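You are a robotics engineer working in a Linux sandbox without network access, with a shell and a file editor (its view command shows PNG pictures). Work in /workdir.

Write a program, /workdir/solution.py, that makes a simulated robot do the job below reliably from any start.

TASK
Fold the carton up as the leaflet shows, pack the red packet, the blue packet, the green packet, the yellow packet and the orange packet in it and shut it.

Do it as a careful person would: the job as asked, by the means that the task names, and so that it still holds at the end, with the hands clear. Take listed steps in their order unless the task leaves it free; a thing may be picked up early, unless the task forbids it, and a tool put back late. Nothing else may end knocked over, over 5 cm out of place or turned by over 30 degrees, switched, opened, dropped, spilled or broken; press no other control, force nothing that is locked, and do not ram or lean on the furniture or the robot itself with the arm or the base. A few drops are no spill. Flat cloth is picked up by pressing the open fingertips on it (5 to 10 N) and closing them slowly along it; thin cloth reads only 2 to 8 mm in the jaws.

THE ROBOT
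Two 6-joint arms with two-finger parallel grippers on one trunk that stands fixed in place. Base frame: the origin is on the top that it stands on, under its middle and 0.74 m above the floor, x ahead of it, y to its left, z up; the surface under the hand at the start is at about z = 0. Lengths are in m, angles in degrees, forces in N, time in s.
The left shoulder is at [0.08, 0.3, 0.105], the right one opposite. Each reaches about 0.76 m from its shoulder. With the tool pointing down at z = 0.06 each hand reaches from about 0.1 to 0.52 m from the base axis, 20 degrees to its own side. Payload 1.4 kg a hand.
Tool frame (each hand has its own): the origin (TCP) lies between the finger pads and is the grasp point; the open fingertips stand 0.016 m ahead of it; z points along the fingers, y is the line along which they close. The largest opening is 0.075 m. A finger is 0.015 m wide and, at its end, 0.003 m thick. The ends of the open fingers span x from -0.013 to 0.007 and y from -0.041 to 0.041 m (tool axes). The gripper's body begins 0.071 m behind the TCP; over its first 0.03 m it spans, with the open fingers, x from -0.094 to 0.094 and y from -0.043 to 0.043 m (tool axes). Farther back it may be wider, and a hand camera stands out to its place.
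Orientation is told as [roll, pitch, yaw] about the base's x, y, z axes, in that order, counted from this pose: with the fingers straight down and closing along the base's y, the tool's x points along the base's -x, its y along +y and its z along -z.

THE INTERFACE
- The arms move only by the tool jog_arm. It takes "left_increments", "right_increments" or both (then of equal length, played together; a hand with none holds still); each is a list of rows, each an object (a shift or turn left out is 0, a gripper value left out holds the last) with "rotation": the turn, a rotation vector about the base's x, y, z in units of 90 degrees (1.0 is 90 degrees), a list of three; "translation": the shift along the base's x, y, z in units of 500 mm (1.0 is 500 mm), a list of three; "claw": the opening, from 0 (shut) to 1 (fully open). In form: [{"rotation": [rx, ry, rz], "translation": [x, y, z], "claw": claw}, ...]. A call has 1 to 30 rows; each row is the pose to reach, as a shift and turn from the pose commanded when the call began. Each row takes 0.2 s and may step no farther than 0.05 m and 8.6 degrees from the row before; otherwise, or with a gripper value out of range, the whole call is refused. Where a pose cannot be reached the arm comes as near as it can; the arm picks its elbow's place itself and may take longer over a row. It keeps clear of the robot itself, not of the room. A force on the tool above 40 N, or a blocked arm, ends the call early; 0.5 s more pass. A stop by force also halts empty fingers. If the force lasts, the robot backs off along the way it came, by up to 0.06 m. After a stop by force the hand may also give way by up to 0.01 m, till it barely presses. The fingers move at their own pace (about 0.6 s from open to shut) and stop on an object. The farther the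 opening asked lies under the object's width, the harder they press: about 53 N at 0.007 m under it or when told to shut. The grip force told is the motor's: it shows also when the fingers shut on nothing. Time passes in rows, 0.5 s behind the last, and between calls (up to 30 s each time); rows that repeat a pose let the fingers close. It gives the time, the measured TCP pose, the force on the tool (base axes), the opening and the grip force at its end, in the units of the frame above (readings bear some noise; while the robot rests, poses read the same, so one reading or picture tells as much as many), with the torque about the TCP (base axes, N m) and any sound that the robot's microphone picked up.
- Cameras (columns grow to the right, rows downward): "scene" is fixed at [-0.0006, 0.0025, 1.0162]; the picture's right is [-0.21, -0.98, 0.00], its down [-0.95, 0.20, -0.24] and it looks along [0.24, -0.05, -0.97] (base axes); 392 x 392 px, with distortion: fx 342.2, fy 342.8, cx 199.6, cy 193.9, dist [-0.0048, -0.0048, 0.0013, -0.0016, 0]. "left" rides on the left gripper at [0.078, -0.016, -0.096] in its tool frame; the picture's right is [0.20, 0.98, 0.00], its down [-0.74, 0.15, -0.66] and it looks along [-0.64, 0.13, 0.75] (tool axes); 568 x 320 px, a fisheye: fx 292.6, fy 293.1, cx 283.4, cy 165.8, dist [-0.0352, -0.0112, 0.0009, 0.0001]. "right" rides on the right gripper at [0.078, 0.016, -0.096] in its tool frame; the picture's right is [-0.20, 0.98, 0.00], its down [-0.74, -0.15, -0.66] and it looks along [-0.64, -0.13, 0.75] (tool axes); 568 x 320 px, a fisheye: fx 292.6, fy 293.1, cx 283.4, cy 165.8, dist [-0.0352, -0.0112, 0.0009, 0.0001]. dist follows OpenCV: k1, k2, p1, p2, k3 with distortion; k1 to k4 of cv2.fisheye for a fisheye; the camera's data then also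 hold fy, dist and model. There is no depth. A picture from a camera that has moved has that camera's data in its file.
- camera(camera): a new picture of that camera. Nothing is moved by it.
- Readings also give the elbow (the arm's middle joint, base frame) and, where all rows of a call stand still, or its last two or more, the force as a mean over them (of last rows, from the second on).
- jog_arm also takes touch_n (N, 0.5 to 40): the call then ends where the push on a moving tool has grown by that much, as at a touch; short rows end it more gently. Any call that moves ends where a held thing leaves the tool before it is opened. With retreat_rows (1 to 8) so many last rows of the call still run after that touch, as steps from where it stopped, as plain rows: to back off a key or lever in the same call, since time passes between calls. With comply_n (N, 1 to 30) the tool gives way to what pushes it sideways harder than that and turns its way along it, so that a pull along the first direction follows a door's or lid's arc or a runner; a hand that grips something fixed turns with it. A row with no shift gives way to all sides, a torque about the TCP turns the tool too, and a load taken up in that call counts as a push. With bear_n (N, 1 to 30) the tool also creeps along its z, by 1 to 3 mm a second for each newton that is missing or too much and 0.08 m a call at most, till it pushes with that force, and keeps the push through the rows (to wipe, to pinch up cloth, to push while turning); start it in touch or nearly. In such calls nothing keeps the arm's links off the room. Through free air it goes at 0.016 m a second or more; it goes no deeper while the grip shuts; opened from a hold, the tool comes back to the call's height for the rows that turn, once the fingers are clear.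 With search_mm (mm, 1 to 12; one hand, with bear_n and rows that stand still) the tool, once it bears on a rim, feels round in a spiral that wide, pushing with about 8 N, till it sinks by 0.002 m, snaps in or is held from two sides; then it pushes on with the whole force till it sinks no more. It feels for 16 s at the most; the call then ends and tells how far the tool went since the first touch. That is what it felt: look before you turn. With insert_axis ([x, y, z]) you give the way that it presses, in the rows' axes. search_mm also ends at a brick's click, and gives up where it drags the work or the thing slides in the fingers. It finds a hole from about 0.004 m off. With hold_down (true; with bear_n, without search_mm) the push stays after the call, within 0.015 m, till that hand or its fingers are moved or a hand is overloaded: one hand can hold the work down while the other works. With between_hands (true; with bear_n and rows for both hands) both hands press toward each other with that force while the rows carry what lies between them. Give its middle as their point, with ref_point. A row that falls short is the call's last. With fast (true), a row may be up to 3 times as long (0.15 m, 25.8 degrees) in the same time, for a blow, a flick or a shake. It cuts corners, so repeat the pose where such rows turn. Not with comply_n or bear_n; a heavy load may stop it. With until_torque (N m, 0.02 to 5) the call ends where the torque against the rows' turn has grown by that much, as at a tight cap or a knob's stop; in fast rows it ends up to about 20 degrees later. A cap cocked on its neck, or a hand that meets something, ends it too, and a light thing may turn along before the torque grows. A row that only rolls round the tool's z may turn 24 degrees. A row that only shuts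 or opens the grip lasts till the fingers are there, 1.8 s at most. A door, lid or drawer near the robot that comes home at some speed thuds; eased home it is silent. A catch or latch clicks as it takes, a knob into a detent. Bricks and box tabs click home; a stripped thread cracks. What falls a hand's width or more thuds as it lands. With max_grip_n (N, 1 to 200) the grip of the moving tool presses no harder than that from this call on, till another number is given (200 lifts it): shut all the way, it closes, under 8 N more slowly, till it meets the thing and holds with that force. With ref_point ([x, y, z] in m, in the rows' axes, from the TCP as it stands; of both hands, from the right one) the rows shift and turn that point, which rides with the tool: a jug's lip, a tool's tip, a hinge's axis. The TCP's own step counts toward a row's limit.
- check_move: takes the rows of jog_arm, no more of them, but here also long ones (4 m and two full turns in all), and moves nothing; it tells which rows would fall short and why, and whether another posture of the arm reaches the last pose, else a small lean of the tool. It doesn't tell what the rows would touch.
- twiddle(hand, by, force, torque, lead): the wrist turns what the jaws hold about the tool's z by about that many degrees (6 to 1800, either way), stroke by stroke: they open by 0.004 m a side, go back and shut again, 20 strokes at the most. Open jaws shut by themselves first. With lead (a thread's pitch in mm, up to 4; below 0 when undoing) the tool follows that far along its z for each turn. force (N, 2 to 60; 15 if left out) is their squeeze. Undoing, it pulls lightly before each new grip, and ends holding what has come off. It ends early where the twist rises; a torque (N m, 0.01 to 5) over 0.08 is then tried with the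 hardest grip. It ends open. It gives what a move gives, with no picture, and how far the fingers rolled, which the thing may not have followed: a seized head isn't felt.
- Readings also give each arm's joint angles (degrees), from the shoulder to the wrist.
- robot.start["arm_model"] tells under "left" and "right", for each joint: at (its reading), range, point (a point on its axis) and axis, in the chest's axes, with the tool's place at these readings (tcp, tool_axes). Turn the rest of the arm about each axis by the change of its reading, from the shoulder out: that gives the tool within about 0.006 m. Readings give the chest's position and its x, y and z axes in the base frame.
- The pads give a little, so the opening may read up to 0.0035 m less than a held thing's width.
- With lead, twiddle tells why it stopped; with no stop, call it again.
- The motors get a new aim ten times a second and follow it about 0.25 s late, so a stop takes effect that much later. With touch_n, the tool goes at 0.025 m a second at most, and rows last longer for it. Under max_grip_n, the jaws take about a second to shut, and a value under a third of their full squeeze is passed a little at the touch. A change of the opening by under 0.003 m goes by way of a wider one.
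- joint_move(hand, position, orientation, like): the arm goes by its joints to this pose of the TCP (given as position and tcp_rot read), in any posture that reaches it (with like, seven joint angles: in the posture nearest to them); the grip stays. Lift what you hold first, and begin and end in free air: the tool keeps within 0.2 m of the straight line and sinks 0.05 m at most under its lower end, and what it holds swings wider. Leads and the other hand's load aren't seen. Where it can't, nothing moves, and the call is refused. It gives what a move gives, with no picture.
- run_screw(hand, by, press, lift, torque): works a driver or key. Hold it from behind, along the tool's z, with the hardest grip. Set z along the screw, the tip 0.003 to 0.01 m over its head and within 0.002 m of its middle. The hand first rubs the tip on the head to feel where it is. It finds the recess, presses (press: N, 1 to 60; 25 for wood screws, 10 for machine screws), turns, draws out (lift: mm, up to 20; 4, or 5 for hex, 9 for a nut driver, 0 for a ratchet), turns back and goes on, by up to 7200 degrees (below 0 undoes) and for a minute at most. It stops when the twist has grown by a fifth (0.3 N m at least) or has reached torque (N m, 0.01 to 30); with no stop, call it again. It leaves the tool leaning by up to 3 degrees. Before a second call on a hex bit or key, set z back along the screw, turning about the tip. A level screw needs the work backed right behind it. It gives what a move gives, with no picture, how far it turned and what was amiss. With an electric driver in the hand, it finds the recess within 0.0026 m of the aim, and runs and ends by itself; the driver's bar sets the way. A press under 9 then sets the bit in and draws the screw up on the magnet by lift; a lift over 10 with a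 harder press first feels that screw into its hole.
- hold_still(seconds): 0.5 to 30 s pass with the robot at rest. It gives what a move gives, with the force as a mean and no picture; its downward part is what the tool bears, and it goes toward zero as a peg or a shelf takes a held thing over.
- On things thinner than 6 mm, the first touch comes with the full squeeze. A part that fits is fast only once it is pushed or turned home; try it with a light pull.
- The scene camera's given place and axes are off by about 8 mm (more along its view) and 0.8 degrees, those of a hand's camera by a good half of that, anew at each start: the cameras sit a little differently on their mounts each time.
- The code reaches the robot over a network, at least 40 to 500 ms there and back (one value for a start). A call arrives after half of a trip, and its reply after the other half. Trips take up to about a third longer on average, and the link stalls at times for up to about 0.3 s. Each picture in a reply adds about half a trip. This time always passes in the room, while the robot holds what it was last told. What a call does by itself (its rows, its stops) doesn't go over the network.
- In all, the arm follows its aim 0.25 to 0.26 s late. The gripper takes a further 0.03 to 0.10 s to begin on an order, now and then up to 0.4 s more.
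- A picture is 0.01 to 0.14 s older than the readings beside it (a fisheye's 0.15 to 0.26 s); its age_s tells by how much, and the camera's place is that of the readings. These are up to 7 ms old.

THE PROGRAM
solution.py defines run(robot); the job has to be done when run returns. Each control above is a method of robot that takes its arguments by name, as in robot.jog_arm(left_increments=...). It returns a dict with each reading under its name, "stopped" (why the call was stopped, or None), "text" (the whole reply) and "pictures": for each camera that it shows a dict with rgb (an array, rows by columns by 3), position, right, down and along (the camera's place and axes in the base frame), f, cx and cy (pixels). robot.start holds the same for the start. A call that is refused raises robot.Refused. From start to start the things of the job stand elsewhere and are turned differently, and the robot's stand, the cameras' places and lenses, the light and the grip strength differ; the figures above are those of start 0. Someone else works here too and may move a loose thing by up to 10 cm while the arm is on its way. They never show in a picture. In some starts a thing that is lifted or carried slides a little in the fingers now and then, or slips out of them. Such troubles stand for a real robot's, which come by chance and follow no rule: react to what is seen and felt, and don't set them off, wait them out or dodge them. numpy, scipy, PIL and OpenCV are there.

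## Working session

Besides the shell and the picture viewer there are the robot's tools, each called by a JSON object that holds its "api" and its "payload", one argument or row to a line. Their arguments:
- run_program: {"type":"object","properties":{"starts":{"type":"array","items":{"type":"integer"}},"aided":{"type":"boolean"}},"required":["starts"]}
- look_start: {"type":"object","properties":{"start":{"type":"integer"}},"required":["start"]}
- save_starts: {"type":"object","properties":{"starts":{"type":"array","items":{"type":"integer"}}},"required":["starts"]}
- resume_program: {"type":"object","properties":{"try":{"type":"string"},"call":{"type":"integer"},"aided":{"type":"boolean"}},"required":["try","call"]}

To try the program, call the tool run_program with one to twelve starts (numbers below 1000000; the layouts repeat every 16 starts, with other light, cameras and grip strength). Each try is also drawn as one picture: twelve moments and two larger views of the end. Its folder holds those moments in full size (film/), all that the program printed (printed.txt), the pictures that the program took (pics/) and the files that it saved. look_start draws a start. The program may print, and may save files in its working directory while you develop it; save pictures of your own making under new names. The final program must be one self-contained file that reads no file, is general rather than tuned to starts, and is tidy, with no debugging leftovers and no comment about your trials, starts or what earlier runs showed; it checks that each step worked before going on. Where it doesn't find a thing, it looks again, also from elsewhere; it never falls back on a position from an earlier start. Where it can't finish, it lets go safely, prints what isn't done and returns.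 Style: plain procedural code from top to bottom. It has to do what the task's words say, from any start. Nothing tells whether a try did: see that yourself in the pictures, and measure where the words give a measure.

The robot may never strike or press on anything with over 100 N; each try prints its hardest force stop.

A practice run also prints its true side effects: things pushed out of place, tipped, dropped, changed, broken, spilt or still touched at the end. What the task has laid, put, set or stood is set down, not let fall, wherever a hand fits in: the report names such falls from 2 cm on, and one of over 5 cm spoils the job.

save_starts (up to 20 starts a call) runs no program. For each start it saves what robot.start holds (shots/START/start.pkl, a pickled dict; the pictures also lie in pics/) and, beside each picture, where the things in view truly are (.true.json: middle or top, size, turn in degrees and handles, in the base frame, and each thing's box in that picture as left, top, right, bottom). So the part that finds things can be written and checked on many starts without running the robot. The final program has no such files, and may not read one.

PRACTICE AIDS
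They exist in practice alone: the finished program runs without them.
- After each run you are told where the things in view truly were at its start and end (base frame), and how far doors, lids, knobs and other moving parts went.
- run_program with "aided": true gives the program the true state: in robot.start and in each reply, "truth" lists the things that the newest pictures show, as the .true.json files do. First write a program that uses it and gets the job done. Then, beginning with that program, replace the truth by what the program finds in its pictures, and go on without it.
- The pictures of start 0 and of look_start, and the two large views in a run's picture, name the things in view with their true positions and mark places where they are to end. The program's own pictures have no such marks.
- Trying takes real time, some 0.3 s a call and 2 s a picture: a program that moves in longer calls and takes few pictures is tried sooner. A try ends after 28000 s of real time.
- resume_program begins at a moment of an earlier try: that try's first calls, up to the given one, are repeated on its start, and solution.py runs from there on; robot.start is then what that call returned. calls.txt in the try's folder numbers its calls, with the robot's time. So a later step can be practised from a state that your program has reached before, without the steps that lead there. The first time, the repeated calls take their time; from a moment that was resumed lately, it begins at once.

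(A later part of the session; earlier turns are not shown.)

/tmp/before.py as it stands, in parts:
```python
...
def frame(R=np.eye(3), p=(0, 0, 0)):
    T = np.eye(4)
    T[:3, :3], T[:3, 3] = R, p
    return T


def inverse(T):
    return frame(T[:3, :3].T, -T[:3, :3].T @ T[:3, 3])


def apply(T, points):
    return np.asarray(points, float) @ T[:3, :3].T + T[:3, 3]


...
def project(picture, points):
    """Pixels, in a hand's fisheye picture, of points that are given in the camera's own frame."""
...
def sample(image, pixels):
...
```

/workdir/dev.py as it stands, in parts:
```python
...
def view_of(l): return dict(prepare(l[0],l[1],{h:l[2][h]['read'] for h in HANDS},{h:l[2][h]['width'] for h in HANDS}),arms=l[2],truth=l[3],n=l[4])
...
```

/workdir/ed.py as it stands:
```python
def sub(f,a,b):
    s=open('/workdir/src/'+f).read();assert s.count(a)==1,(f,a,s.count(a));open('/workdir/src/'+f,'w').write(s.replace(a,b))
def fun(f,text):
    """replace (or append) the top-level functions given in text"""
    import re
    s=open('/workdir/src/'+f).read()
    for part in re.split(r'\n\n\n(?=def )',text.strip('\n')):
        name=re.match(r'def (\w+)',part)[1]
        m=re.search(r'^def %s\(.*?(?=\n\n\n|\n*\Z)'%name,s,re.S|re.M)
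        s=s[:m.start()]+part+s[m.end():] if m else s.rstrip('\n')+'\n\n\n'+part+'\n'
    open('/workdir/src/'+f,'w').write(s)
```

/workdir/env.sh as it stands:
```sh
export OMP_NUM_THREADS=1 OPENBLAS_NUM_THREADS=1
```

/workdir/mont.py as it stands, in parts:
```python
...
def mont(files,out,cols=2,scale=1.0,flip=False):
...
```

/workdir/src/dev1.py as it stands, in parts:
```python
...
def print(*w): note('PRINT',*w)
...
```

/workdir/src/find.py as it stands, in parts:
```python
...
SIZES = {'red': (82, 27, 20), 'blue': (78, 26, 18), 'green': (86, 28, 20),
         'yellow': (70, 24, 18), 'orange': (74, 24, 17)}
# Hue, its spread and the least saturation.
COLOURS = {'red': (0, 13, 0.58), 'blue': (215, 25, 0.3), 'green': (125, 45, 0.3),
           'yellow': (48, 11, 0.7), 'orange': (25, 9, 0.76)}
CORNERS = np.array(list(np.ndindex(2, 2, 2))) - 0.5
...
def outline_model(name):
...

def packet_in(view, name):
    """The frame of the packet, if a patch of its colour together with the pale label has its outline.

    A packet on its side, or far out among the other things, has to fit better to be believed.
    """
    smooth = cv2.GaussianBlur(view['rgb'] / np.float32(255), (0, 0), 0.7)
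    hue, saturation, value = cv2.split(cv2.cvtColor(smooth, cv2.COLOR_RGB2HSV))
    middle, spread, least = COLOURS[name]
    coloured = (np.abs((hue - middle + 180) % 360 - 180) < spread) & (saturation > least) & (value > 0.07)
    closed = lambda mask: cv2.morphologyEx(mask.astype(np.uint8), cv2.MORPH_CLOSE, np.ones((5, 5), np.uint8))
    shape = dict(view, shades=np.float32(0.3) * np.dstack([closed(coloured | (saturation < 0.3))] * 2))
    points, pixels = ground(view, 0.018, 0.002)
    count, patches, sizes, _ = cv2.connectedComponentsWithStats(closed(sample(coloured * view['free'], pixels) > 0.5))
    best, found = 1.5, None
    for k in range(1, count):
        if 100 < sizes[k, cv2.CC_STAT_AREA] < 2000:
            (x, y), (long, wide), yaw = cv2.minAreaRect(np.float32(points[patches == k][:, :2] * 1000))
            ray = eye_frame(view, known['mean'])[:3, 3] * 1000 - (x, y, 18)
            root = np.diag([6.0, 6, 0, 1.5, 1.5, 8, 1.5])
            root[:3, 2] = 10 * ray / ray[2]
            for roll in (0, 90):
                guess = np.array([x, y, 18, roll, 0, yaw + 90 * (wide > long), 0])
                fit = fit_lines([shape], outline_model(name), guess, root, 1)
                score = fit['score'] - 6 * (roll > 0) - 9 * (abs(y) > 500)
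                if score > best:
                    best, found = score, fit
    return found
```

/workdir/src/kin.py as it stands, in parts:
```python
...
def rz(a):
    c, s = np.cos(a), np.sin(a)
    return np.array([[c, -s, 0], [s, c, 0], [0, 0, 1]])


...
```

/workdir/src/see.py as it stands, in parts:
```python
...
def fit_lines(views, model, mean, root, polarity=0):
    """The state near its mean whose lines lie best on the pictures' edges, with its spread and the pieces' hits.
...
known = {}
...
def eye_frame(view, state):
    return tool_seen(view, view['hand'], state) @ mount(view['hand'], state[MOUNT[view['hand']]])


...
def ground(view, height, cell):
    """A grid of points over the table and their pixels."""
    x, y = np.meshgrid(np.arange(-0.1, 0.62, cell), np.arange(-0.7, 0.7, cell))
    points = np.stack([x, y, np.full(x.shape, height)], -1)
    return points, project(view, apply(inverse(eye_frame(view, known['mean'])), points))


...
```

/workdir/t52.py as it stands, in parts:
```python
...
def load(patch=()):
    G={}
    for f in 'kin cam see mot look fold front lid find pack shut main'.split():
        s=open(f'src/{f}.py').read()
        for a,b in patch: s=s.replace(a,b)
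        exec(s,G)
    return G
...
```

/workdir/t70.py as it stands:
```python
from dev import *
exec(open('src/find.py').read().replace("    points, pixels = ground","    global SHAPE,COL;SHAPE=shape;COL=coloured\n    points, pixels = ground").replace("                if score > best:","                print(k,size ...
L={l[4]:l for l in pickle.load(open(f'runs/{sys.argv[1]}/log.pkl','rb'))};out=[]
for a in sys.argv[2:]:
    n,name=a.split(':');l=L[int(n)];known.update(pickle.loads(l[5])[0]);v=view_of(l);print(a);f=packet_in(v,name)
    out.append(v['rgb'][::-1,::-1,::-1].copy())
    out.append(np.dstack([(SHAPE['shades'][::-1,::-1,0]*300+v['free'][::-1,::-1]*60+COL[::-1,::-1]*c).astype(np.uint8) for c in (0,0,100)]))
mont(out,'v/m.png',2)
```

View /workdir/v/m.png

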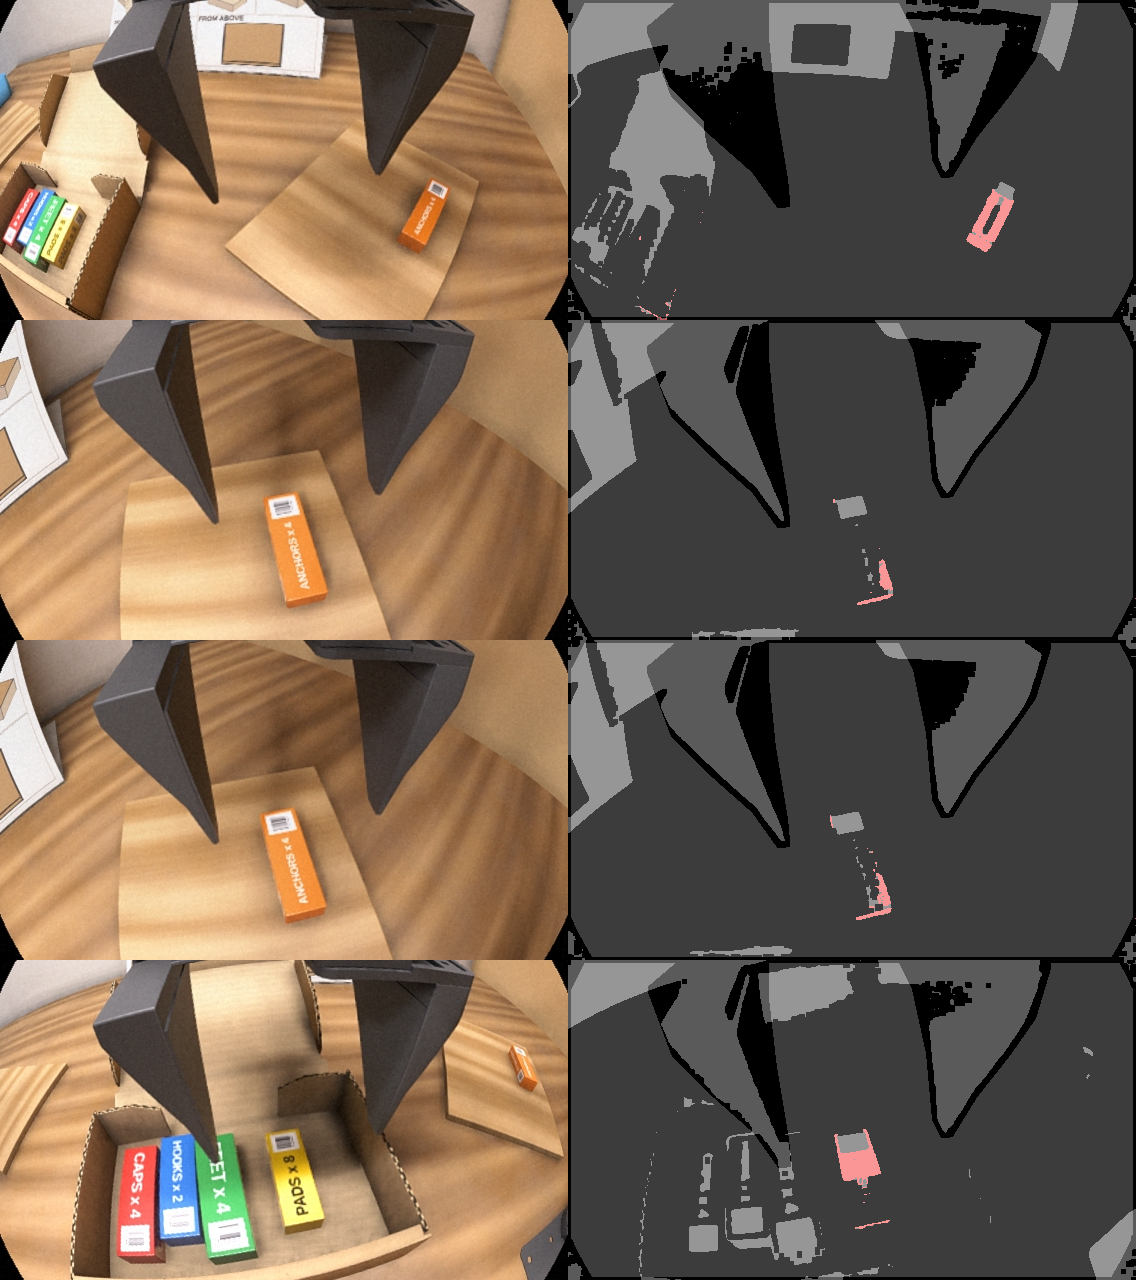

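```bash
cd /workdir && . ./env.sh && cat > t71.py <<'E'
from dev import *
L={l[4]:l for l in pickle.load(open(f'runs/080_start307/log.pkl','rb'))}
for n,rows,cols in ((376,range(190,290,12),range(258,340,6)),(368,range(170,270,12),range(258,340,6)),(374,range(190,250,8),range(396,456,5))):
    rgb=L[n][1]['rgb'][::-1,::-1]
    hsv=cv2.cvtColor(cv2.GaussianBlur(rgb/np.float32(255),(0,0),.7),cv2.COLOR_RGB2HSV)
    print(n)
    for r in rows: print(' '.join('%2d/%2d/%2d'%(hsv[r,c,0],hsv[r,c,1]*99,hsv[r,c,2]*99) for c in cols))
E
python3 t71.py; cat t45.py
```

```text
376
30/48/67 27/59/71 27/28/97 331/ 3/75 339/ 3/80 339/ 4/85 297/ 1/94 27/60/91 26/55/47 29/53/59 29/53/65 30/53/67 29/52/68 30/53/67
29/49/65 28/51/62 28/71/93 28/71/95 28/71/95 30/47/94 28/73/96 27/73/96 27/71/75 25/52/48 28/51/63 29/51/65 30/52/67 29/51/69
28/47/71 28/47/63 27/61/76 28/72/95 28/72/95 29/53/95 28/59/96 28/74/95 27/75/95 26/59/51 27/47/58 29/48/67 29/47/72 30/47/72
29/45/75 29/45/70 28/48/66 28/70/95 28/71/95 27/69/93 30/36/97 28/72/95 27/74/95 28/73/90 26/47/53 30/45/66 29/44/73 30/45/74
29/43/80 29/43/77 29/43/69 28/61/85 28/70/96 28/72/95 28/38/96 29/40/93 27/73/96 27/73/98 26/65/67 27/44/60 29/43/72 29/42/79
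30/40/86 29/40/85 28/41/79 29/44/75 28/70/95 28/70/97 28/69/94 27/59/91 27/71/94 27/76/95 28/76/95 25/48/50 29/43/63 29/42/75
30/39/88 29/40/84 29/41/79 30/41/73 27/52/90 28/70/97 28/72/96 27/55/93 32/32/98 27/75/95 27/76/95 27/72/86 28/45/59 29/43/72
29/43/85 28/44/81 27/43/78 29/43/72 27/44/67 28/71/96 28/73/96 28/73/96 27/72/96 27/68/96 25/72/87 24/78/74 28/44/65 28/44/70
28/43/83 30/44/80 28/44/79 29/44/75 28/43/70 22/70/67 23/65/68 25/51/69 27/43/66 27/41/65 28/42/71 29/41/77 28/42/82 30/39/85
368
30/35/69 29/37/65 31/41/58 34/49/44 38/65/48 41/67/58 41/63/65 34/51/40 28/37/39 30/39/39 28/38/39 29/40/37 29/36/34 32/39/25
30/37/61 32/41/60 42/63/71  2/10/57 13/11/51 12/11/48 17/11/65 41/79/60 32/41/32 29/39/34 28/40/35 28/39/36 28/39/37 28/40/32
30/39/50 31/38/51 42/77/63 44/84/67 44/88/69 44/86/67 44/88/68 43/93/64 40/76/41 27/40/30 30/41/34 28/42/33 30/39/34 29/41/34
29/40/49 29/37/45 34/53/54 44/88/77 45/89/79 44/86/72 44/89/57 45/90/83 45/88/87 29/51/29 28/41/35 27/41/38 30/40/40 28/39/41
30/39/53 30/37/50 31/39/45 47/75/96 50/74/98 51/68/94 48/79/69 54/60/92 58/56/98 52/57/87 29/38/56 29/36/60 31/35/61 30/35/65
32/37/64 31/36/64 29/37/60 41/57/74 60/47/98 59/45/98 50/45/74 49/50/62 59/44/98 59/46/98 36/40/75 29/33/78 30/32/80 31/32/79
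31/34/76 31/34/75 31/34/73 32/38/69 59/41/98 59/42/98 51/57/58 46/53/51 57/43/95 60/44/98 57/47/98 31/34/74 30/32/80 30/33/81
30/33/73 30/32/80 31/32/81 30/34/73 47/47/90 60/40/98 59/39/98 50/64/58 53/50/86 60/46/98 60/49/98 41/46/78 32/33/76 32/32/77
31/33/66 32/32/75 31/33/76 31/34/69 33/37/67 42/61/64 38/74/51 35/72/50 35/67/49 36/69/48 34/64/48 30/34/73 31/33/79 30/34/77
374
27/53/58 28/55/55 28/56/50 28/53/47 27/54/42 26/58/39 24/76/74 20/17/75 11/10/57 15/ 9/58 23/28/92 28/54/66
28/50/60 27/52/54 27/50/48 25/51/40 28/54/35 24/81/76 25/86/81 24/66/87 24/81/79 23/53/85 24/71/69 30/51/59
29/48/62 27/50/53 28/50/47 28/51/39 25/76/73 26/86/84 25/68/87 25/67/85 25/88/84 25/83/82 26/59/45 29/56/54
29/47/64 29/46/60 29/46/50 25/73/67 25/86/86 25/80/85 25/47/90 25/86/86 26/88/85 26/67/44 27/57/45 27/59/51
28/48/59 29/48/55 25/66/68 25/87/87 26/84/87 25/60/85 26/82/87 26/86/87 26/73/61 28/54/46 27/54/52 28/55/56
28/51/48 25/62/57 26/85/89 26/87/89 25/49/94 26/77/86 27/87/90 25/78/80 27/53/48 28/51/55 28/53/58 28/53/60
24/59/49 23/82/59 22/82/63 23/80/68 25/79/90 26/84/92 26/82/90 26/53/51 28/49/58 29/48/64 29/48/67 30/48/66
28/47/59 25/52/51 23/71/52 22/80/60 23/82/62 22/80/65 26/56/53 29/48/61 29/46/68 31/46/70 30/46/73 29/46/73
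from dev import *
src=open('src/find.py').read()
def cases(runs):
    for r in runs:
        L={l[4]:l for l in pickle.load(open(f'runs/{r}/log.pkl','rb'))}
        for line in open(f'runs/{r}/notes.txt'):
            w=line.split()
            if len(w)>2 and w[1]=='SEES' and w[2]!='no': yield L[int(w[0])],w[2]
C=list(cases(sys.argv[1:]))
for label,s in (('now',src),('margin',src.replace("state[3:], deg","state[3:6], deg").replace("packet_frame(state), lines)","packet_frame(state), lines*(1+state[6]/np.array(SIZES[name])))").replace("1.5, 8])","1.5, 8, 2])").replace("(wide > long)])","(wide > long), -1])"))):
    exec(s);print(label)
    for l,name in C:
        known.update(pickle.loads(l[5])[0]);v=view_of(l);f=packet_in(v,name);t=l[3][name+' packet']
        if f and v['widths'][v['hand']]>.05: print(l[4],name,'%.2f'%(f['hits'].sum()/f['worth'].sum()),(f['mean'][:3]-np.array(t['centre'])*1000).round(),f['mean'][6:].round(1),end='; ')
    print()
```

```bash
cd /workdir && . ./env.sh && nproc && ls runs | sed 's/_.*//' | uniq -c | tail -22 | tr '\n' ' '; echo; grep -H SEES runs/07*/notes.txt runs/06[4-9]*/notes.txt runs/080*/notes.txt | grep -v 'SEES no' | wc -l;  grep -H SEES runs/07*/notes.txt runs/06[4-9]*/notes.txt runs/080*/notes.txt| grep -v 'SEES no' | awk '$5<7' | sed 's/runs.//;s/.notes.txt//' | cut -c1-90 | awk '{print $1,$3,$5,$8}' | column -c 200 | head -40
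```

```text
1
      6 058       1 059       1 060       8 061       8 062       8 063       1 064       1 065       1 066       1 067       1 068       1 069       1 070       1 071      12 072      12 073       2 074       1 076       1 077       1 078      12 079       1 080 
514bash: column: command not found
```

```bash
cd /workdir && . ./env.sh && grep -H SEES runs/07*/notes.txt runs/06*/notes.txt runs/080*/notes.txt| grep -v 'SEES no' | awk '$5<7' | sed 's/runs.//;s/.notes.txt//;s/start//' | awk '{printf "%s %s %s %s; ", $1,substr($3,1,3),$5,$8}'; echo; ls runs/073_start209 runs/072*/log.pkl runs/06*/log.pkl | wc -l; du -sh runs; df -h . | tail -1
```

```text
072_100:290 yel 2 10,15,-4,8; 072_101:216 red 1 11,7,-5,4; 072_102:218 red 5 11,-3,-6,0; 072_102:329 ora 0 184,1024,0,16; 072_104:287 yel 5 -2,-4,-2,-2; 072_105:297 yel 6 1,2,-5,3; 072_106:318 ora 2 -9,-8,-4,10; 072_107:279 gre 4 11,-16,-5,-1; 072_107:337 ora 0 228,993,0,13; 072_107:341 ora 3 13,1,-9,0; 072_108:266 gre 6 -8,-2,5,3; 072_109:316 ora 0 169,1077,2,-64; 079_305:315 ora 2 -109,210,-5,12; 079_310:220 red 4 18,0,-8,4; 079_315:316 ora 5 87,908,4,-58; 079_318:301 yel 4 8,2,-1,1; 079_319:287 yel 6 -8,0,-4,2; 060_13:199 red 5 11,-13,-17,-2; 061_8:265 yel 4 -4,3,-8,0; 061_9:293 ora 4 4,2,-10,1; 062_20:274 yel 3 -3,15,-4,6; 062_20:295 ora 0 155,1021,1,86; 062_21:210 red 1 3,-9,-2,18; 062_21:270 yel 3 18,-12,2,0; 062_27:243 gre 2 13,-20,-6,-1; 063_20:284 yel 3 -1,11,-4,7; 063_22:202 red 6 11,-3,-6,0; 063_27:257 gre 2 14,-20,-6,-3; 063_27:284 yel 0 13,19,-1,-80; 063_27:316 ora 0 218,986,0,13; 063_27:320 ora 4 -93,228,-9,-16; 063_27:322 ora 6 9,4,-4,5; 063_30:284 yel 1 36,-3,-1,2; 063_30:312 ora 0 66,928,-3,63; 063_30:316 ora 0 63,910,3,62; 080_307:368 yel 3 -5,4,6,1; 080_307:372 yel 3 -7,0,7,0; 
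51
6.5G	runs
/dev/vda        252G  8.0G   74G  10% /
```

```bash
cd /workdir && . ./env.sh && cat > t72.py <<'E'
from dev import *
C=[]
for d in sorted(glob.glob('runs/06[123]_*')+glob.glob('runs/07[29]_*')+glob.glob('runs/080_*')):
    if not os.path.isdir(d): continue
    L={l[4]:l for l in pickle.load(open(d+'/log.pkl','rb'))}
    for line in open(d+'/notes.txt'):
        w=line.split()
        if len(w)>2 and w[1]=='SEES':
            name=w[3] if w[2]=='no' else w[2];l=L[int(w[0])];t=l[3].get(name+' packet')
            k=pickle.loads(l[5])[0]
            C.append(dict(id=d[5:].replace('start','')+':'+w[0],name=name,l=(l[0],l[1],l[2],None,l[4]),mean=k['mean'],t=t,inview=bool(t and t['n']==l[4])))
pickle.dump(C,open('v/packets.pkl','wb'));print(len(C),sum(c['inview'] for c in C))
E
python3 t72.py
cat > t73.py <<'E'
from dev import *
exec(open(sys.argv[1]).read())
C=pickle.load(open('v/packets.pkl','rb'));R=[];t0=time.time()
names=sys.argv[3].split(',') if len(sys.argv)>3 else list(SIZES)
for c in C:
    if c['name'] not in names: continue
    known['mean']=c['mean'];v=view_of(c['l']);f=packet_in(v,c['name']);t=c['t']
    e=None if not(f and t and 'centre' in t) else np.r_[f['mean'][:3]-np.array(t['centre'])*1000,(f['mean'][5]-t['yaw']+90)%180-90]
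    R.append((c['id'],c['name'],c['inview'],f and f['score'],e))
pickle.dump(R,open(f'v/{sys.argv[2]}.pkl','wb'))
print('%.2f s each'%((time.time()-t0)/len(R)))
for n in names:
    r=[x for x in R if x[1]==n];ok=[x for x in r if x[4] is not None and np.hypot(*x[4][:2])<25 and abs(x[4][3])<15]
    print(n,len(r),'inview',sum(x[2] for x in r),'ok',len(ok),'weak',sum(x[3]<7 for x in ok),'med %.1f'%np.median([x[3] for x in ok]),'err',np.mean([x[4] for x in ok],0).round(1),np.std([x[4] for x in ok],0).round(1))
    print('  false',[(x[0],round(x[3]),None if x[4] is None else x[4].round().astype(int).tolist()) for x in r if x[3] is not None and not any(x is y for y in ok)])
    print('  weak',[(x[0],round(x[3])) for x in ok if x[3]<7])
    print('  missed',[x[0] for x in r if x[2] and x[3] is None])
E
python3 t73.py src/find.py base
```

```text
1127 1127
0.09 s each
red 158 inview 158 ok 144 weak 3 med 32.2 err [ 4.1 -2.9 -5.  -0.8] [5.4 3.2 2.3 0.8]
  false [('062_21:210', 2, [3, -9, -2, 18])]
  weak [('063_22:202', 7), ('072_102:218', 6), ('079_310:220', 5)]
  missed ['061_2:220', '061_3:205', '061_9:212', '062_31:199', '063_35:202', '072_101:216', '072_104:212', '072_105:220', '079_211:205', '079_307:202', '079_319:210', '080_307:205', '080_307:220']
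blue 193 inview 193 ok 191 weak 0 med 31.6 err [ 0.4 -3.3  0.2 -0.6] [5.6 3.2 2.2 0.7]
  false []
  weak []
  missed ['061_7:225', '080_307:257']
green 193 inview 193 ok 185 weak 4 med 31.0 err [ 3.7 -2.  -5.2 -0.5] [5.4 4.2 4.2 1.1]
  false []
  weak [('062_27:243', 3), ('063_27:257', 3), ('072_107:279', 5), ('072_108:266', 6)]
  missed ['061_9:253', '062_20:253', '063_20:252', '072_100:266', '072_105:269', '079_308:258', '079_315:257', '080_307:305']
yellow 287 inview 287 ok 177 weak 11 med 23.5 err [ 1.   0.1 -2.4  0.9] [6.1 4.2 3.9 1.2]
  false [('063_30:284', 2, [36, -3, -1, 2])]
  weak [('061_8:265', 4), ('062_20:274', 3), ('062_21:270', 4), ('063_20:284', 4), ('072_100:290', 2), ('072_104:287', 5), ('072_105:297', 6), ('079_318:301', 5), ('079_319:287', 6), ('080_307:368', 3), ('080_307:372', 3)]
  missed ['061_8:263', '062_16:254', '062_16:256', '062_16:258', '062_21:264', '062_21:266', '062_21:268', '062_22:259', '062_22:261', '062_22:263', '062_27:262', '062_27:264', '062_27:266', '062_29:304', '062_29:306', '062_29:308', '062_31:258', '062_31:260', '062_31:262', '063_27:284', '063_29:286', '063_29:288', '063_29:290', '063_30:276', '063_30:278', '063_30:280', '063_30:282', '063_34:281', '063_34:283', '063_34:285', '063_35:275', '063_35:277', '063_35:279', '063_44:320', '063_44:322', '063_44:324', '072_101:292', '072_101:294', '072_101:296', '072_102:291', '072_102:293', '072_102:295', '072_103:278', '072_103:280', '072_103:282', '072_105:291', '072_105:293', '072_105:295', '072_106:288', '072_106:290', '072_106:292', '072_107:303', '072_107:305', '072_107:307', '072_108:268', '072_108:270', '072_108:272', '072_109:281', '072_109:283', '072_109:285', '072_110:276', '072_110:278', '072_110:280', '072_110:282', '072_114:307', '072_114:309', '072_114:311', '079_211:278',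 '079_211:280', '079_211:282', '079_304:278', '079_304:280', '079_304:282', '079_305:279', '079_305:281', '079_305:283', '079_306:285', '079_306:287', '079_306:289', '079_307:278', '079_307:280', '079_307:282', '079_308:283', '079_308:285', '079_308:287', '079_308:289', '079_310:300', '079_310:302', '079_310:304', '079_314:289', '079_314:291', '079_314:293', '079_315:284', '079_315:286', '079_315:288', '079_316:276', '079_316:278', '079_316:280', '079_318:291', '079_318:293', '079_318:295', '079_318:297', '079_318:299', '079_319:279', '079_319:281', '079_319:283', '080_307:330', '080_307:332', '080_307:334']
orange 296 inview 296 ok 142 weak 4 med 20.6 err [ 2.3 -0.2 -5.1  0.9] [5.1 3.2 3.5 1.4]
  false [('063_27:320', 4, [-93, 228, -9, -16]), ('072_104:317', 10, [-150, 228, -8, 30]), ('072_114:344', 11, [-125, 221, -6, 69]), ('072_114:350', 27, [26, 4, 0, -2]), ('079_305:315', 2, [-109, 210, -5, 12])]
  weak [('061_9:293', 4), ('063_27:322', 7), ('072_106:318', 3), ('072_107:341', 3)]
  missed ['061_10:317', '061_10:319', '061_10:321', '061_9:291', '062_16:279', '062_16:281', '062_16:283', '062_20:293', '062_20:295', '062_20:297', '062_20:299', '062_21:289', '062_21:291', '062_21:293', '062_22:282', '062_22:284', '062_22:286', '062_27:287', '062_27:289', '062_27:291', '062_29:330', '062_29:332', '062_29:334', '062_31:286', '062_31:288', '062_31:290', '063_20:308', '063_20:310', '063_20:312', '063_27:312', '063_27:314', '063_27:316', '063_29:317', '063_29:319', '063_29:321', '063_30:312', '063_30:314', '063_30:316', '063_30:318', '063_30:320', '063_34:313', '063_34:315', '063_34:317', '063_34:319', '063_35:305', '063_35:307', '063_35:309', '063_44:353', '063_44:355', '063_44:357', '072_100:315', '072_100:317', '072_100:319', '072_101:324', '072_101:326', '072_101:328', '072_102:325',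 '072_102:327', '072_102:329', '072_103:309', '072_103:311', '072_103:313', '072_104:311', '072_104:313', '072_104:315', '072_104:319', '072_105:321', '072_105:323', '072_105:325', '072_107:333', '072_107:335', '072_107:337', '072_108:298', '072_108:300', '072_108:302', '072_109:314', '072_109:316', '072_109:318', '072_109:320', '072_110:310', '072_110:312', '072_110:314', '072_114:338', '072_114:340', '072_114:342', '072_114:346', '079_211:310', '079_211:312', '079_211:314', '079_304:307', '079_304:309', '079_304:311', '079_305:309', '079_305:311', '079_305:313', '079_305:317', '079_306:318', '079_306:320', '079_306:322', '079_306:324', '079_307:307', '079_307:309', '079_307:311', '079_308:316', '079_308:318', '079_308:320', '079_310:328', '079_310:330', '079_310:332', '079_314:319', '079_314:321', '079_314:323', '079_315:314', '079_315:316', '079_315:318', '079_315:320', '079_316:306', '079_316:308', '079_316:310', '079_318:324', '079_318:326', '079_318:328', '079_319:314', '079_319:316', '079_319:318', '080_307:376', '080_307:378', '080_307:380', '080_307:382', '080_307:384', '080_307:386', '080_307:388', '080_307:390', '080_307:392', '080_307:394', '080_307:396', '080_307:398', '080_307:402', '080_307:404', '080_307:406', '080_307:408', '080_307:410', '080_307:412', '080_307:414', '080_307:416', '080_307:418', '080_307:420', '080_307:422', '080_307:424']
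```

```bash
cd /workdir && . ./env.sh && cat > t74.py <<'E'
from dev import *
exec(open('src/find.py').read())
C=pickle.load(open('v/packets.pkl','rb'))
for c in C:
    known['mean']=c['mean'];v=view_of(c['l']);t=c['t'];c['inview']=False
    if t and 'centre' in t:
        T=frame(rz(np.radians(t['yaw'])),t['centre']);P=np.array([(x,y,.5) for x in np.linspace(-.5,.5,7) for y in (-.5,0,.5)])*SIZES[c['name']]/1000
        px=project(v,apply(inverse(eye_frame(v,known['mean']))@T,P));c['px']=px;c['inview']=sample(v['free'],px).mean()>.8
pickle.dump(C,open('v/packets.pkl','wb'))
R=pickle.load(open('v/base.pkl','rb'));out=[]
for c,r in zip(C,R):
    if c['inview'] and (r[3] is None or r[3]<7):
        x,y=c['px'].mean(0);im=cv2.getRectSubPix(c['l'][1]['rgb'],(160,160),(float(x),float(y)))[::-1,::-1,::-1].copy()
        cv2.putText(im,c['id']+c['name'][0]+(' %d'%r[3] if r[3] else ' -'),(2,12),0,.45,(255,255,0),1);out.append(im)
print(len(out));mont(out[:42],'v/m.png',7)
E
python3 t74.py
```

```text
29
```

View /workdir/v/m.png

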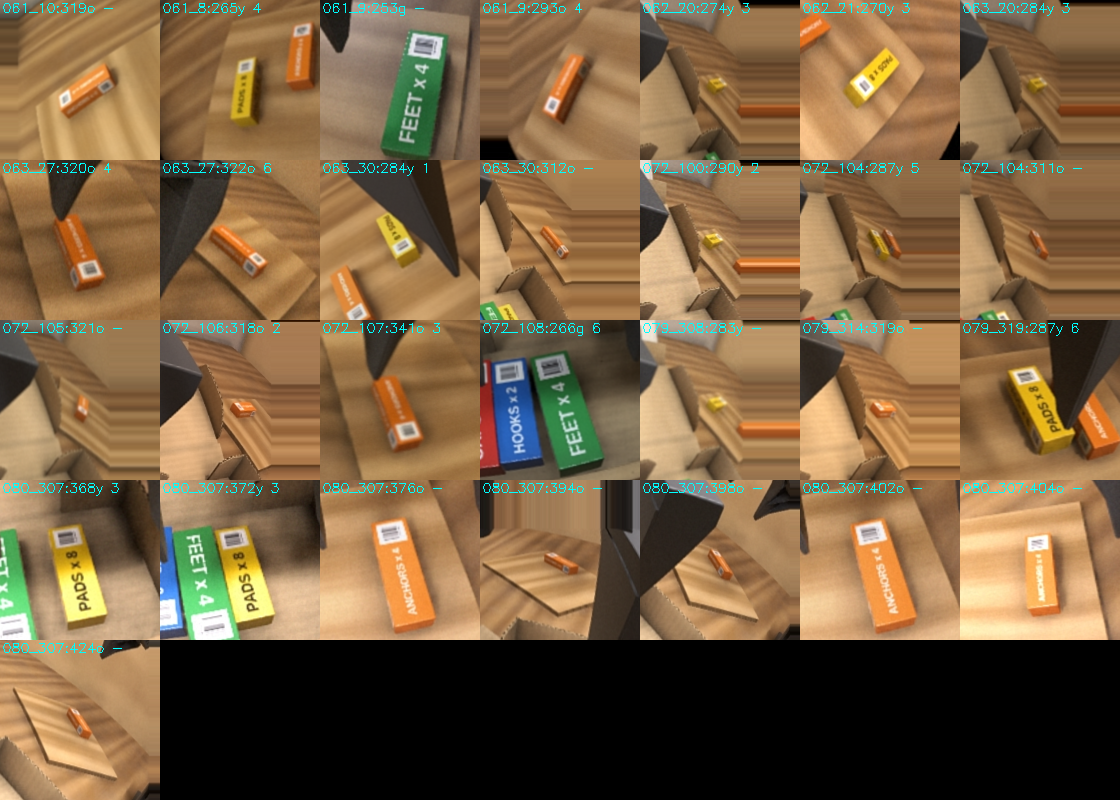

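```bash
cd /workdir && . ./env.sh && cp -r src old/src_080 && python3 - <<'E'
from ed import *
sub('find.py','''# Hue, its spread and the least saturation.
COLOURS = {'red': (0, 13, 0.58), 'blue': (215, 25, 0.3), 'green': (125, 45, 0.3),
           'yellow': (48, 11, 0.7), 'orange': (25, 9, 0.76)}''','''# Hue, its spread and the least saturation: in plain light first, then paled by glare.
COLOURS = {'red': [(0, 13, 0.58), (0, 10, 0.35)], 'blue': [(215, 25, 0.3)], 'green': [(125, 45, 0.3), (125, 45, 0.2)],
           'yellow': [(48, 11, 0.7), (53, 11, 0.3)], 'orange': [(25, 9, 0.76), (27, 10, 0.66), (29, 11, 0.56)]}''')
s=open('src/find.py').read()
s=s[:s.index('def packet_in')]+'''def closed(mask):
    return cv2.morphologyEx(mask.astype(np.uint8), cv2.MORPH_CLOSE, np.ones((5, 5), np.uint8))


def patches_of(view, name):
    """Each packet-sized patch of this colour: how far it is paled, its rectangle on the table, and masks with labels."""
    smooth = cv2.GaussianBlur(view['rgb'] / np.float32(255), (0, 0), 0.7)
    hue, saturation, value = cv2.split(cv2.cvtColor(smooth, cv2.COLOR_RGB2HSV))
    points, pixels = ground(view, 0.018, 0.002)
    coloured = np.zeros(hue.shape, bool)
    for paled, (middle, spread, least) in enumerate(COLOURS[name]):
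        lit = value > (0.7 if paled else 0.07)
        coloured |= (np.abs((hue - middle + 180) % 360 - 180) < spread) & (saturation > least) & lit
        masks = [closed(coloured | (saturation < pale)) for pale in (0.3, 0.18)]
        _, patches, sizes, _ = cv2.connectedComponentsWithStats(closed(sample(coloured * view['free'], pixels) > 0.5))
        for k, area in enumerate(sizes[:, cv2.CC_STAT_AREA]):
            if 100 < area < 2000:
                yield paled, cv2.minAreaRect(np.float32(points[patches == k][:, :2] * 1000)), masks


def packet_in(view, name):
    """The fit of the packet, if a patch of its colour together with the pale label has its outline.

    A packet that is paled, on its side or far out among the other things has to fit better to be believed.
    """
    best, found = 1.5, None
    for paled, ((x, y), (long, wide), yaw), masks in patches_of(view, name):
        ray = eye_frame(view, known['mean'])[:3, 3] * 1000 - (x, y, 18)
        root = np.diag([6.0, 6, 0, 1.5, 1.5, 8, 1.5])
        root[:3, 2] = 10 * ray / ray[2]
        for mask, roll in itertools.product(masks, (0, 90)):
            shape = dict(view, shades=np.float32(0.3) * np.dstack([mask] * 2))
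            guess = np.array([x, y, 18, roll, 0, yaw + 90 * (wide > long), 0])
            fit = fit_lines([shape], outline_model(name), guess, root, 1)
            score = fit['score'] - 2 * paled - 6 * (roll > 0) - 9 * (abs(y) > 500)
            if score > best:
                best, found = score, fit
    return found
'''
open('src/find.py','w').write(s)
E
sed -i 's/^from dev import \*/from dev import *\nimport itertools/' t73.py t70.py t74.py
python3 t73.py src/find.py v2
```

```text
0.36 s each
red 158 inview 138 ok 144 weak 3 med 32.2 err [ 4.1 -2.9 -5.1 -0.8] [5.4 3.2 2.3 0.8]
  false [('062_21:210', 2, [3, -9, -2, 18])]
  weak [('063_22:202', 7), ('072_102:218', 6), ('079_310:220', 5)]
  missed []
blue 193 inview 188 ok 191 weak 0 med 31.9 err [ 0.9 -3.2 -0.6 -0.6] [5.5 3.2 2.2 0.7]
  false []
  weak []
  missed []
green 193 inview 175 ok 186 weak 3 med 31.6 err [ 4.  -2.1 -5.6 -0.5] [5.2 4.2 3.3 1.1]
  false []
  weak [('062_27:243', 3), ('063_27:257', 3), ('072_107:279', 5)]
  missed []
yellow 287 inview 177 ok 180 weak 9 med 25.2 err [ 1.3  0.1 -2.4  0.9] [6.2 4.  3.7 1.2]
  false []
  weak [('061_8:265', 7), ('062_20:274', 3), ('063_20:284', 4), ('072_100:290', 7), ('072_104:287', 5), ('072_105:297', 6), ('079_308:283', 6), ('079_318:301', 5), ('079_319:287', 6)]
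  missed []
orange 296 inview 151 ok 155 weak 6 med 23.3 err [ 1.6 -0.6 -5.   0.9] [5.2 3.6 2.7 1.4]
  false [('072_104:317', 10, [-150, 228, -8, 30]), ('072_114:344', 11, [-125, 221, -6, 69]), ('072_114:346', 7, [-88, 49, -6, -89]), ('072_114:350', 30, [26, 3, -1, -2])]
  weak [('063_27:322', 7), ('072_106:318', 3), ('079_314:319', 6), ('080_307:394', 6), ('080_307:398', 6), ('080_307:424', 6)]
  missed ['063_30:312', '072_104:311', '072_105:321']
```

```bash
cd /workdir && . ./env.sh && cat > t75.py <<'E'
from dev import *
import itertools
exec(open(sys.argv[1]).read())
C=pickle.load(open('v/packets.pkl','rb'))
names=sys.argv[2].split(',') if len(sys.argv)>2 else list(SIZES)
step=int(sys.argv[3]) if len(sys.argv)>3 else 6
def lin(f): return lambda im:(np.clip(f((im/255.)**2.2),0,1)**(1/2.2)*255).astype(np.uint8)
MODS={'glare.05':lin(lambda x:x*1.2+.05),'glare.12':lin(lambda x:x*1.2+.12),'bright':lin(lambda x:x*2),'dark':lin(lambda x:x*.4),'warm':lin(lambda x:x*(1.2,1,.75)),'cold':lin(lambda x:x*(.8,1,1.3)),'darkglare':lin(lambda x:x*.6+.03)}
for m,f in MODS.items():
    out=[]
    for n in names:
        cs=[c for c in C if c['name']==n and c['inview'] and np.abs(c['px'].mean(0)-(270,90)).max()<70][::step];ok=bad=0
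        for c in cs:
            known['mean']=c['mean'];l=list(c['l']);l[1]=dict(l[1],rgb=f(l[1]['rgb']));fit=packet_in(view_of(l),n);t=c['t']
            if fit:
                good=np.hypot(*(fit['mean'][:2]-np.array(t['centre'][:2])*1000))<25 and abs((fit['mean'][5]-t['yaw']+90)%180-90)<12
                ok+=good;bad+=not good
        out.append('%s %d/%d(%d)'%(n[:3],ok,len(cs),bad))
    print(m,*out,flush=True)
E
python3 t75.py old/src_080/find.py; echo; python3 t75.py src/find.py
```

```text
glare.05 red 17/19(0) blu 23/26(0) gre 20/26(0) yel 10/24(0) ora 0/18(0)
glare.12 red 2/19(0) blu 6/26(0) gre 9/26(0) yel 0/24(0) ora 0/18(0)
bright red 19/19(0) blu 26/26(0) gre 26/26(0) yel 24/24(0) ora 13/18(1)
dark red 19/19(0) blu 26/26(0) gre 26/26(0) yel 24/24(0) ora 16/18(1)
warm red 19/19(0) blu 26/26(0) gre 26/26(0) yel 24/24(0) ora 17/18(1)
cold red 16/19(0) blu 14/26(1) gre 20/26(0) yel 20/24(0) ora 13/18(1)
darkglare red 16/19(2) blu 19/26(1) gre 21/26(0) yel 5/24(0) ora 0/18(0)

glare.05 red 19/19(0) blu 26/26(0) gre 26/26(0) yel 21/24(0) ora 15/18(1)
glare.12 red 16/19(0) blu 26/26(0) gre 22/26(0) yel 16/24(0) ora 9/18(1)
bright red 19/19(0) blu 26/26(0) gre 26/26(0) yel 24/24(0) ora 17/18(1)
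dark red 19/19(0) blu 26/26(0) gre 26/26(0) yel 24/24(0) ora 16/18(1)
warm red 19/19(0) blu 26/26(0) gre 26/26(0) yel 24/24(0) ora 17/18(1)
cold red 19/19(0) blu 26/26(0) gre 25/26(0) yel 23/24(0) ora 17/18(1)
darkglare red 18/19(1) blu 26/26(0) gre 26/26(0) yel 11/24(0) ora 8/18(0)
```

```bash
cd /workdir && . ./env.sh && sed -e "s/(0.7 if paled/(0.5 if paled/" -e "s/(27, 10, 0.66), (29, 11, 0.56)/(27, 10, 0.66), (28, 10, 0.56), (29, 11, 0.46)/" -e "s/(53, 11, 0.3)/(52, 11, 0.3)/" src/find.py > v/f3.py && python3 t75.py v/f3.py yellow,orange && python3 t73.py v/f3.py v3 yellow,orange
```

```text
glare.05 yel 22/24(0) ora 15/18(1)
glare.12 yel 15/24(0) ora 14/18(1)
bright yel 24/24(0) ora 15/18(1)
dark yel 24/24(0) ora 17/18(1)
warm yel 24/24(0) ora 17/18(1)
cold yel 23/24(0) ora 17/18(1)
darkglare yel 20/24(0) ora 15/18(1)
0.71 s each
yellow 287 inview 177 ok 181 weak 8 med 25.3 err [ 1.3  0.1 -2.4  0.9] [6.2 4.  3.7 1.2]
  false [('080_307:332', 4, [43, 558, -3, 12])]
  weak [('062_20:274', 3), ('063_20:284', 4), ('072_100:290', 7), ('072_104:287', 5), ('072_105:297', 6), ('079_308:283', 6), ('079_318:301', 5), ('079_319:287', 6)]
  missed []
orange 296 inview 151 ok 154 weak 4 med 24.7 err [ 1.2  0.1 -3.9  1. ] [5.6 3.2 2.9 1.5]
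  false [('062_27:289', 7, [52, 615, 0, 14]), ('063_27:314', 6, [50, 616, 1, 14]), ('063_35:305', 9, [84, 755, 0, 12]), ('063_35:307', 9, [51, 778, -1, 8]), ('072_101:326', 9, [-120, 774, -7, -35]), ('072_104:317', 10, [-150, 228, -8, 30]), ('072_104:319', 9, [-159, 421, 6, 28]), ('072_108:298', 6, [-4, 615, -1, -54]), ('072_114:344', 11, [-125, 221, -6, 69]), ('072_114:350', 30, [26, 4, 1, -2]), ('079_314:321', 6, [-58, 575, -3, 36]), ('080_307:418', 15, [-74, 350, -4, 35])]
  weak [('063_27:322', 7), ('079_314:319', 6), ('080_307:392', 7), ('080_307:396', 7)]
  missed ['063_30:312', '072_104:311', '072_105:321', '080_307:398', '080_307:424']
```

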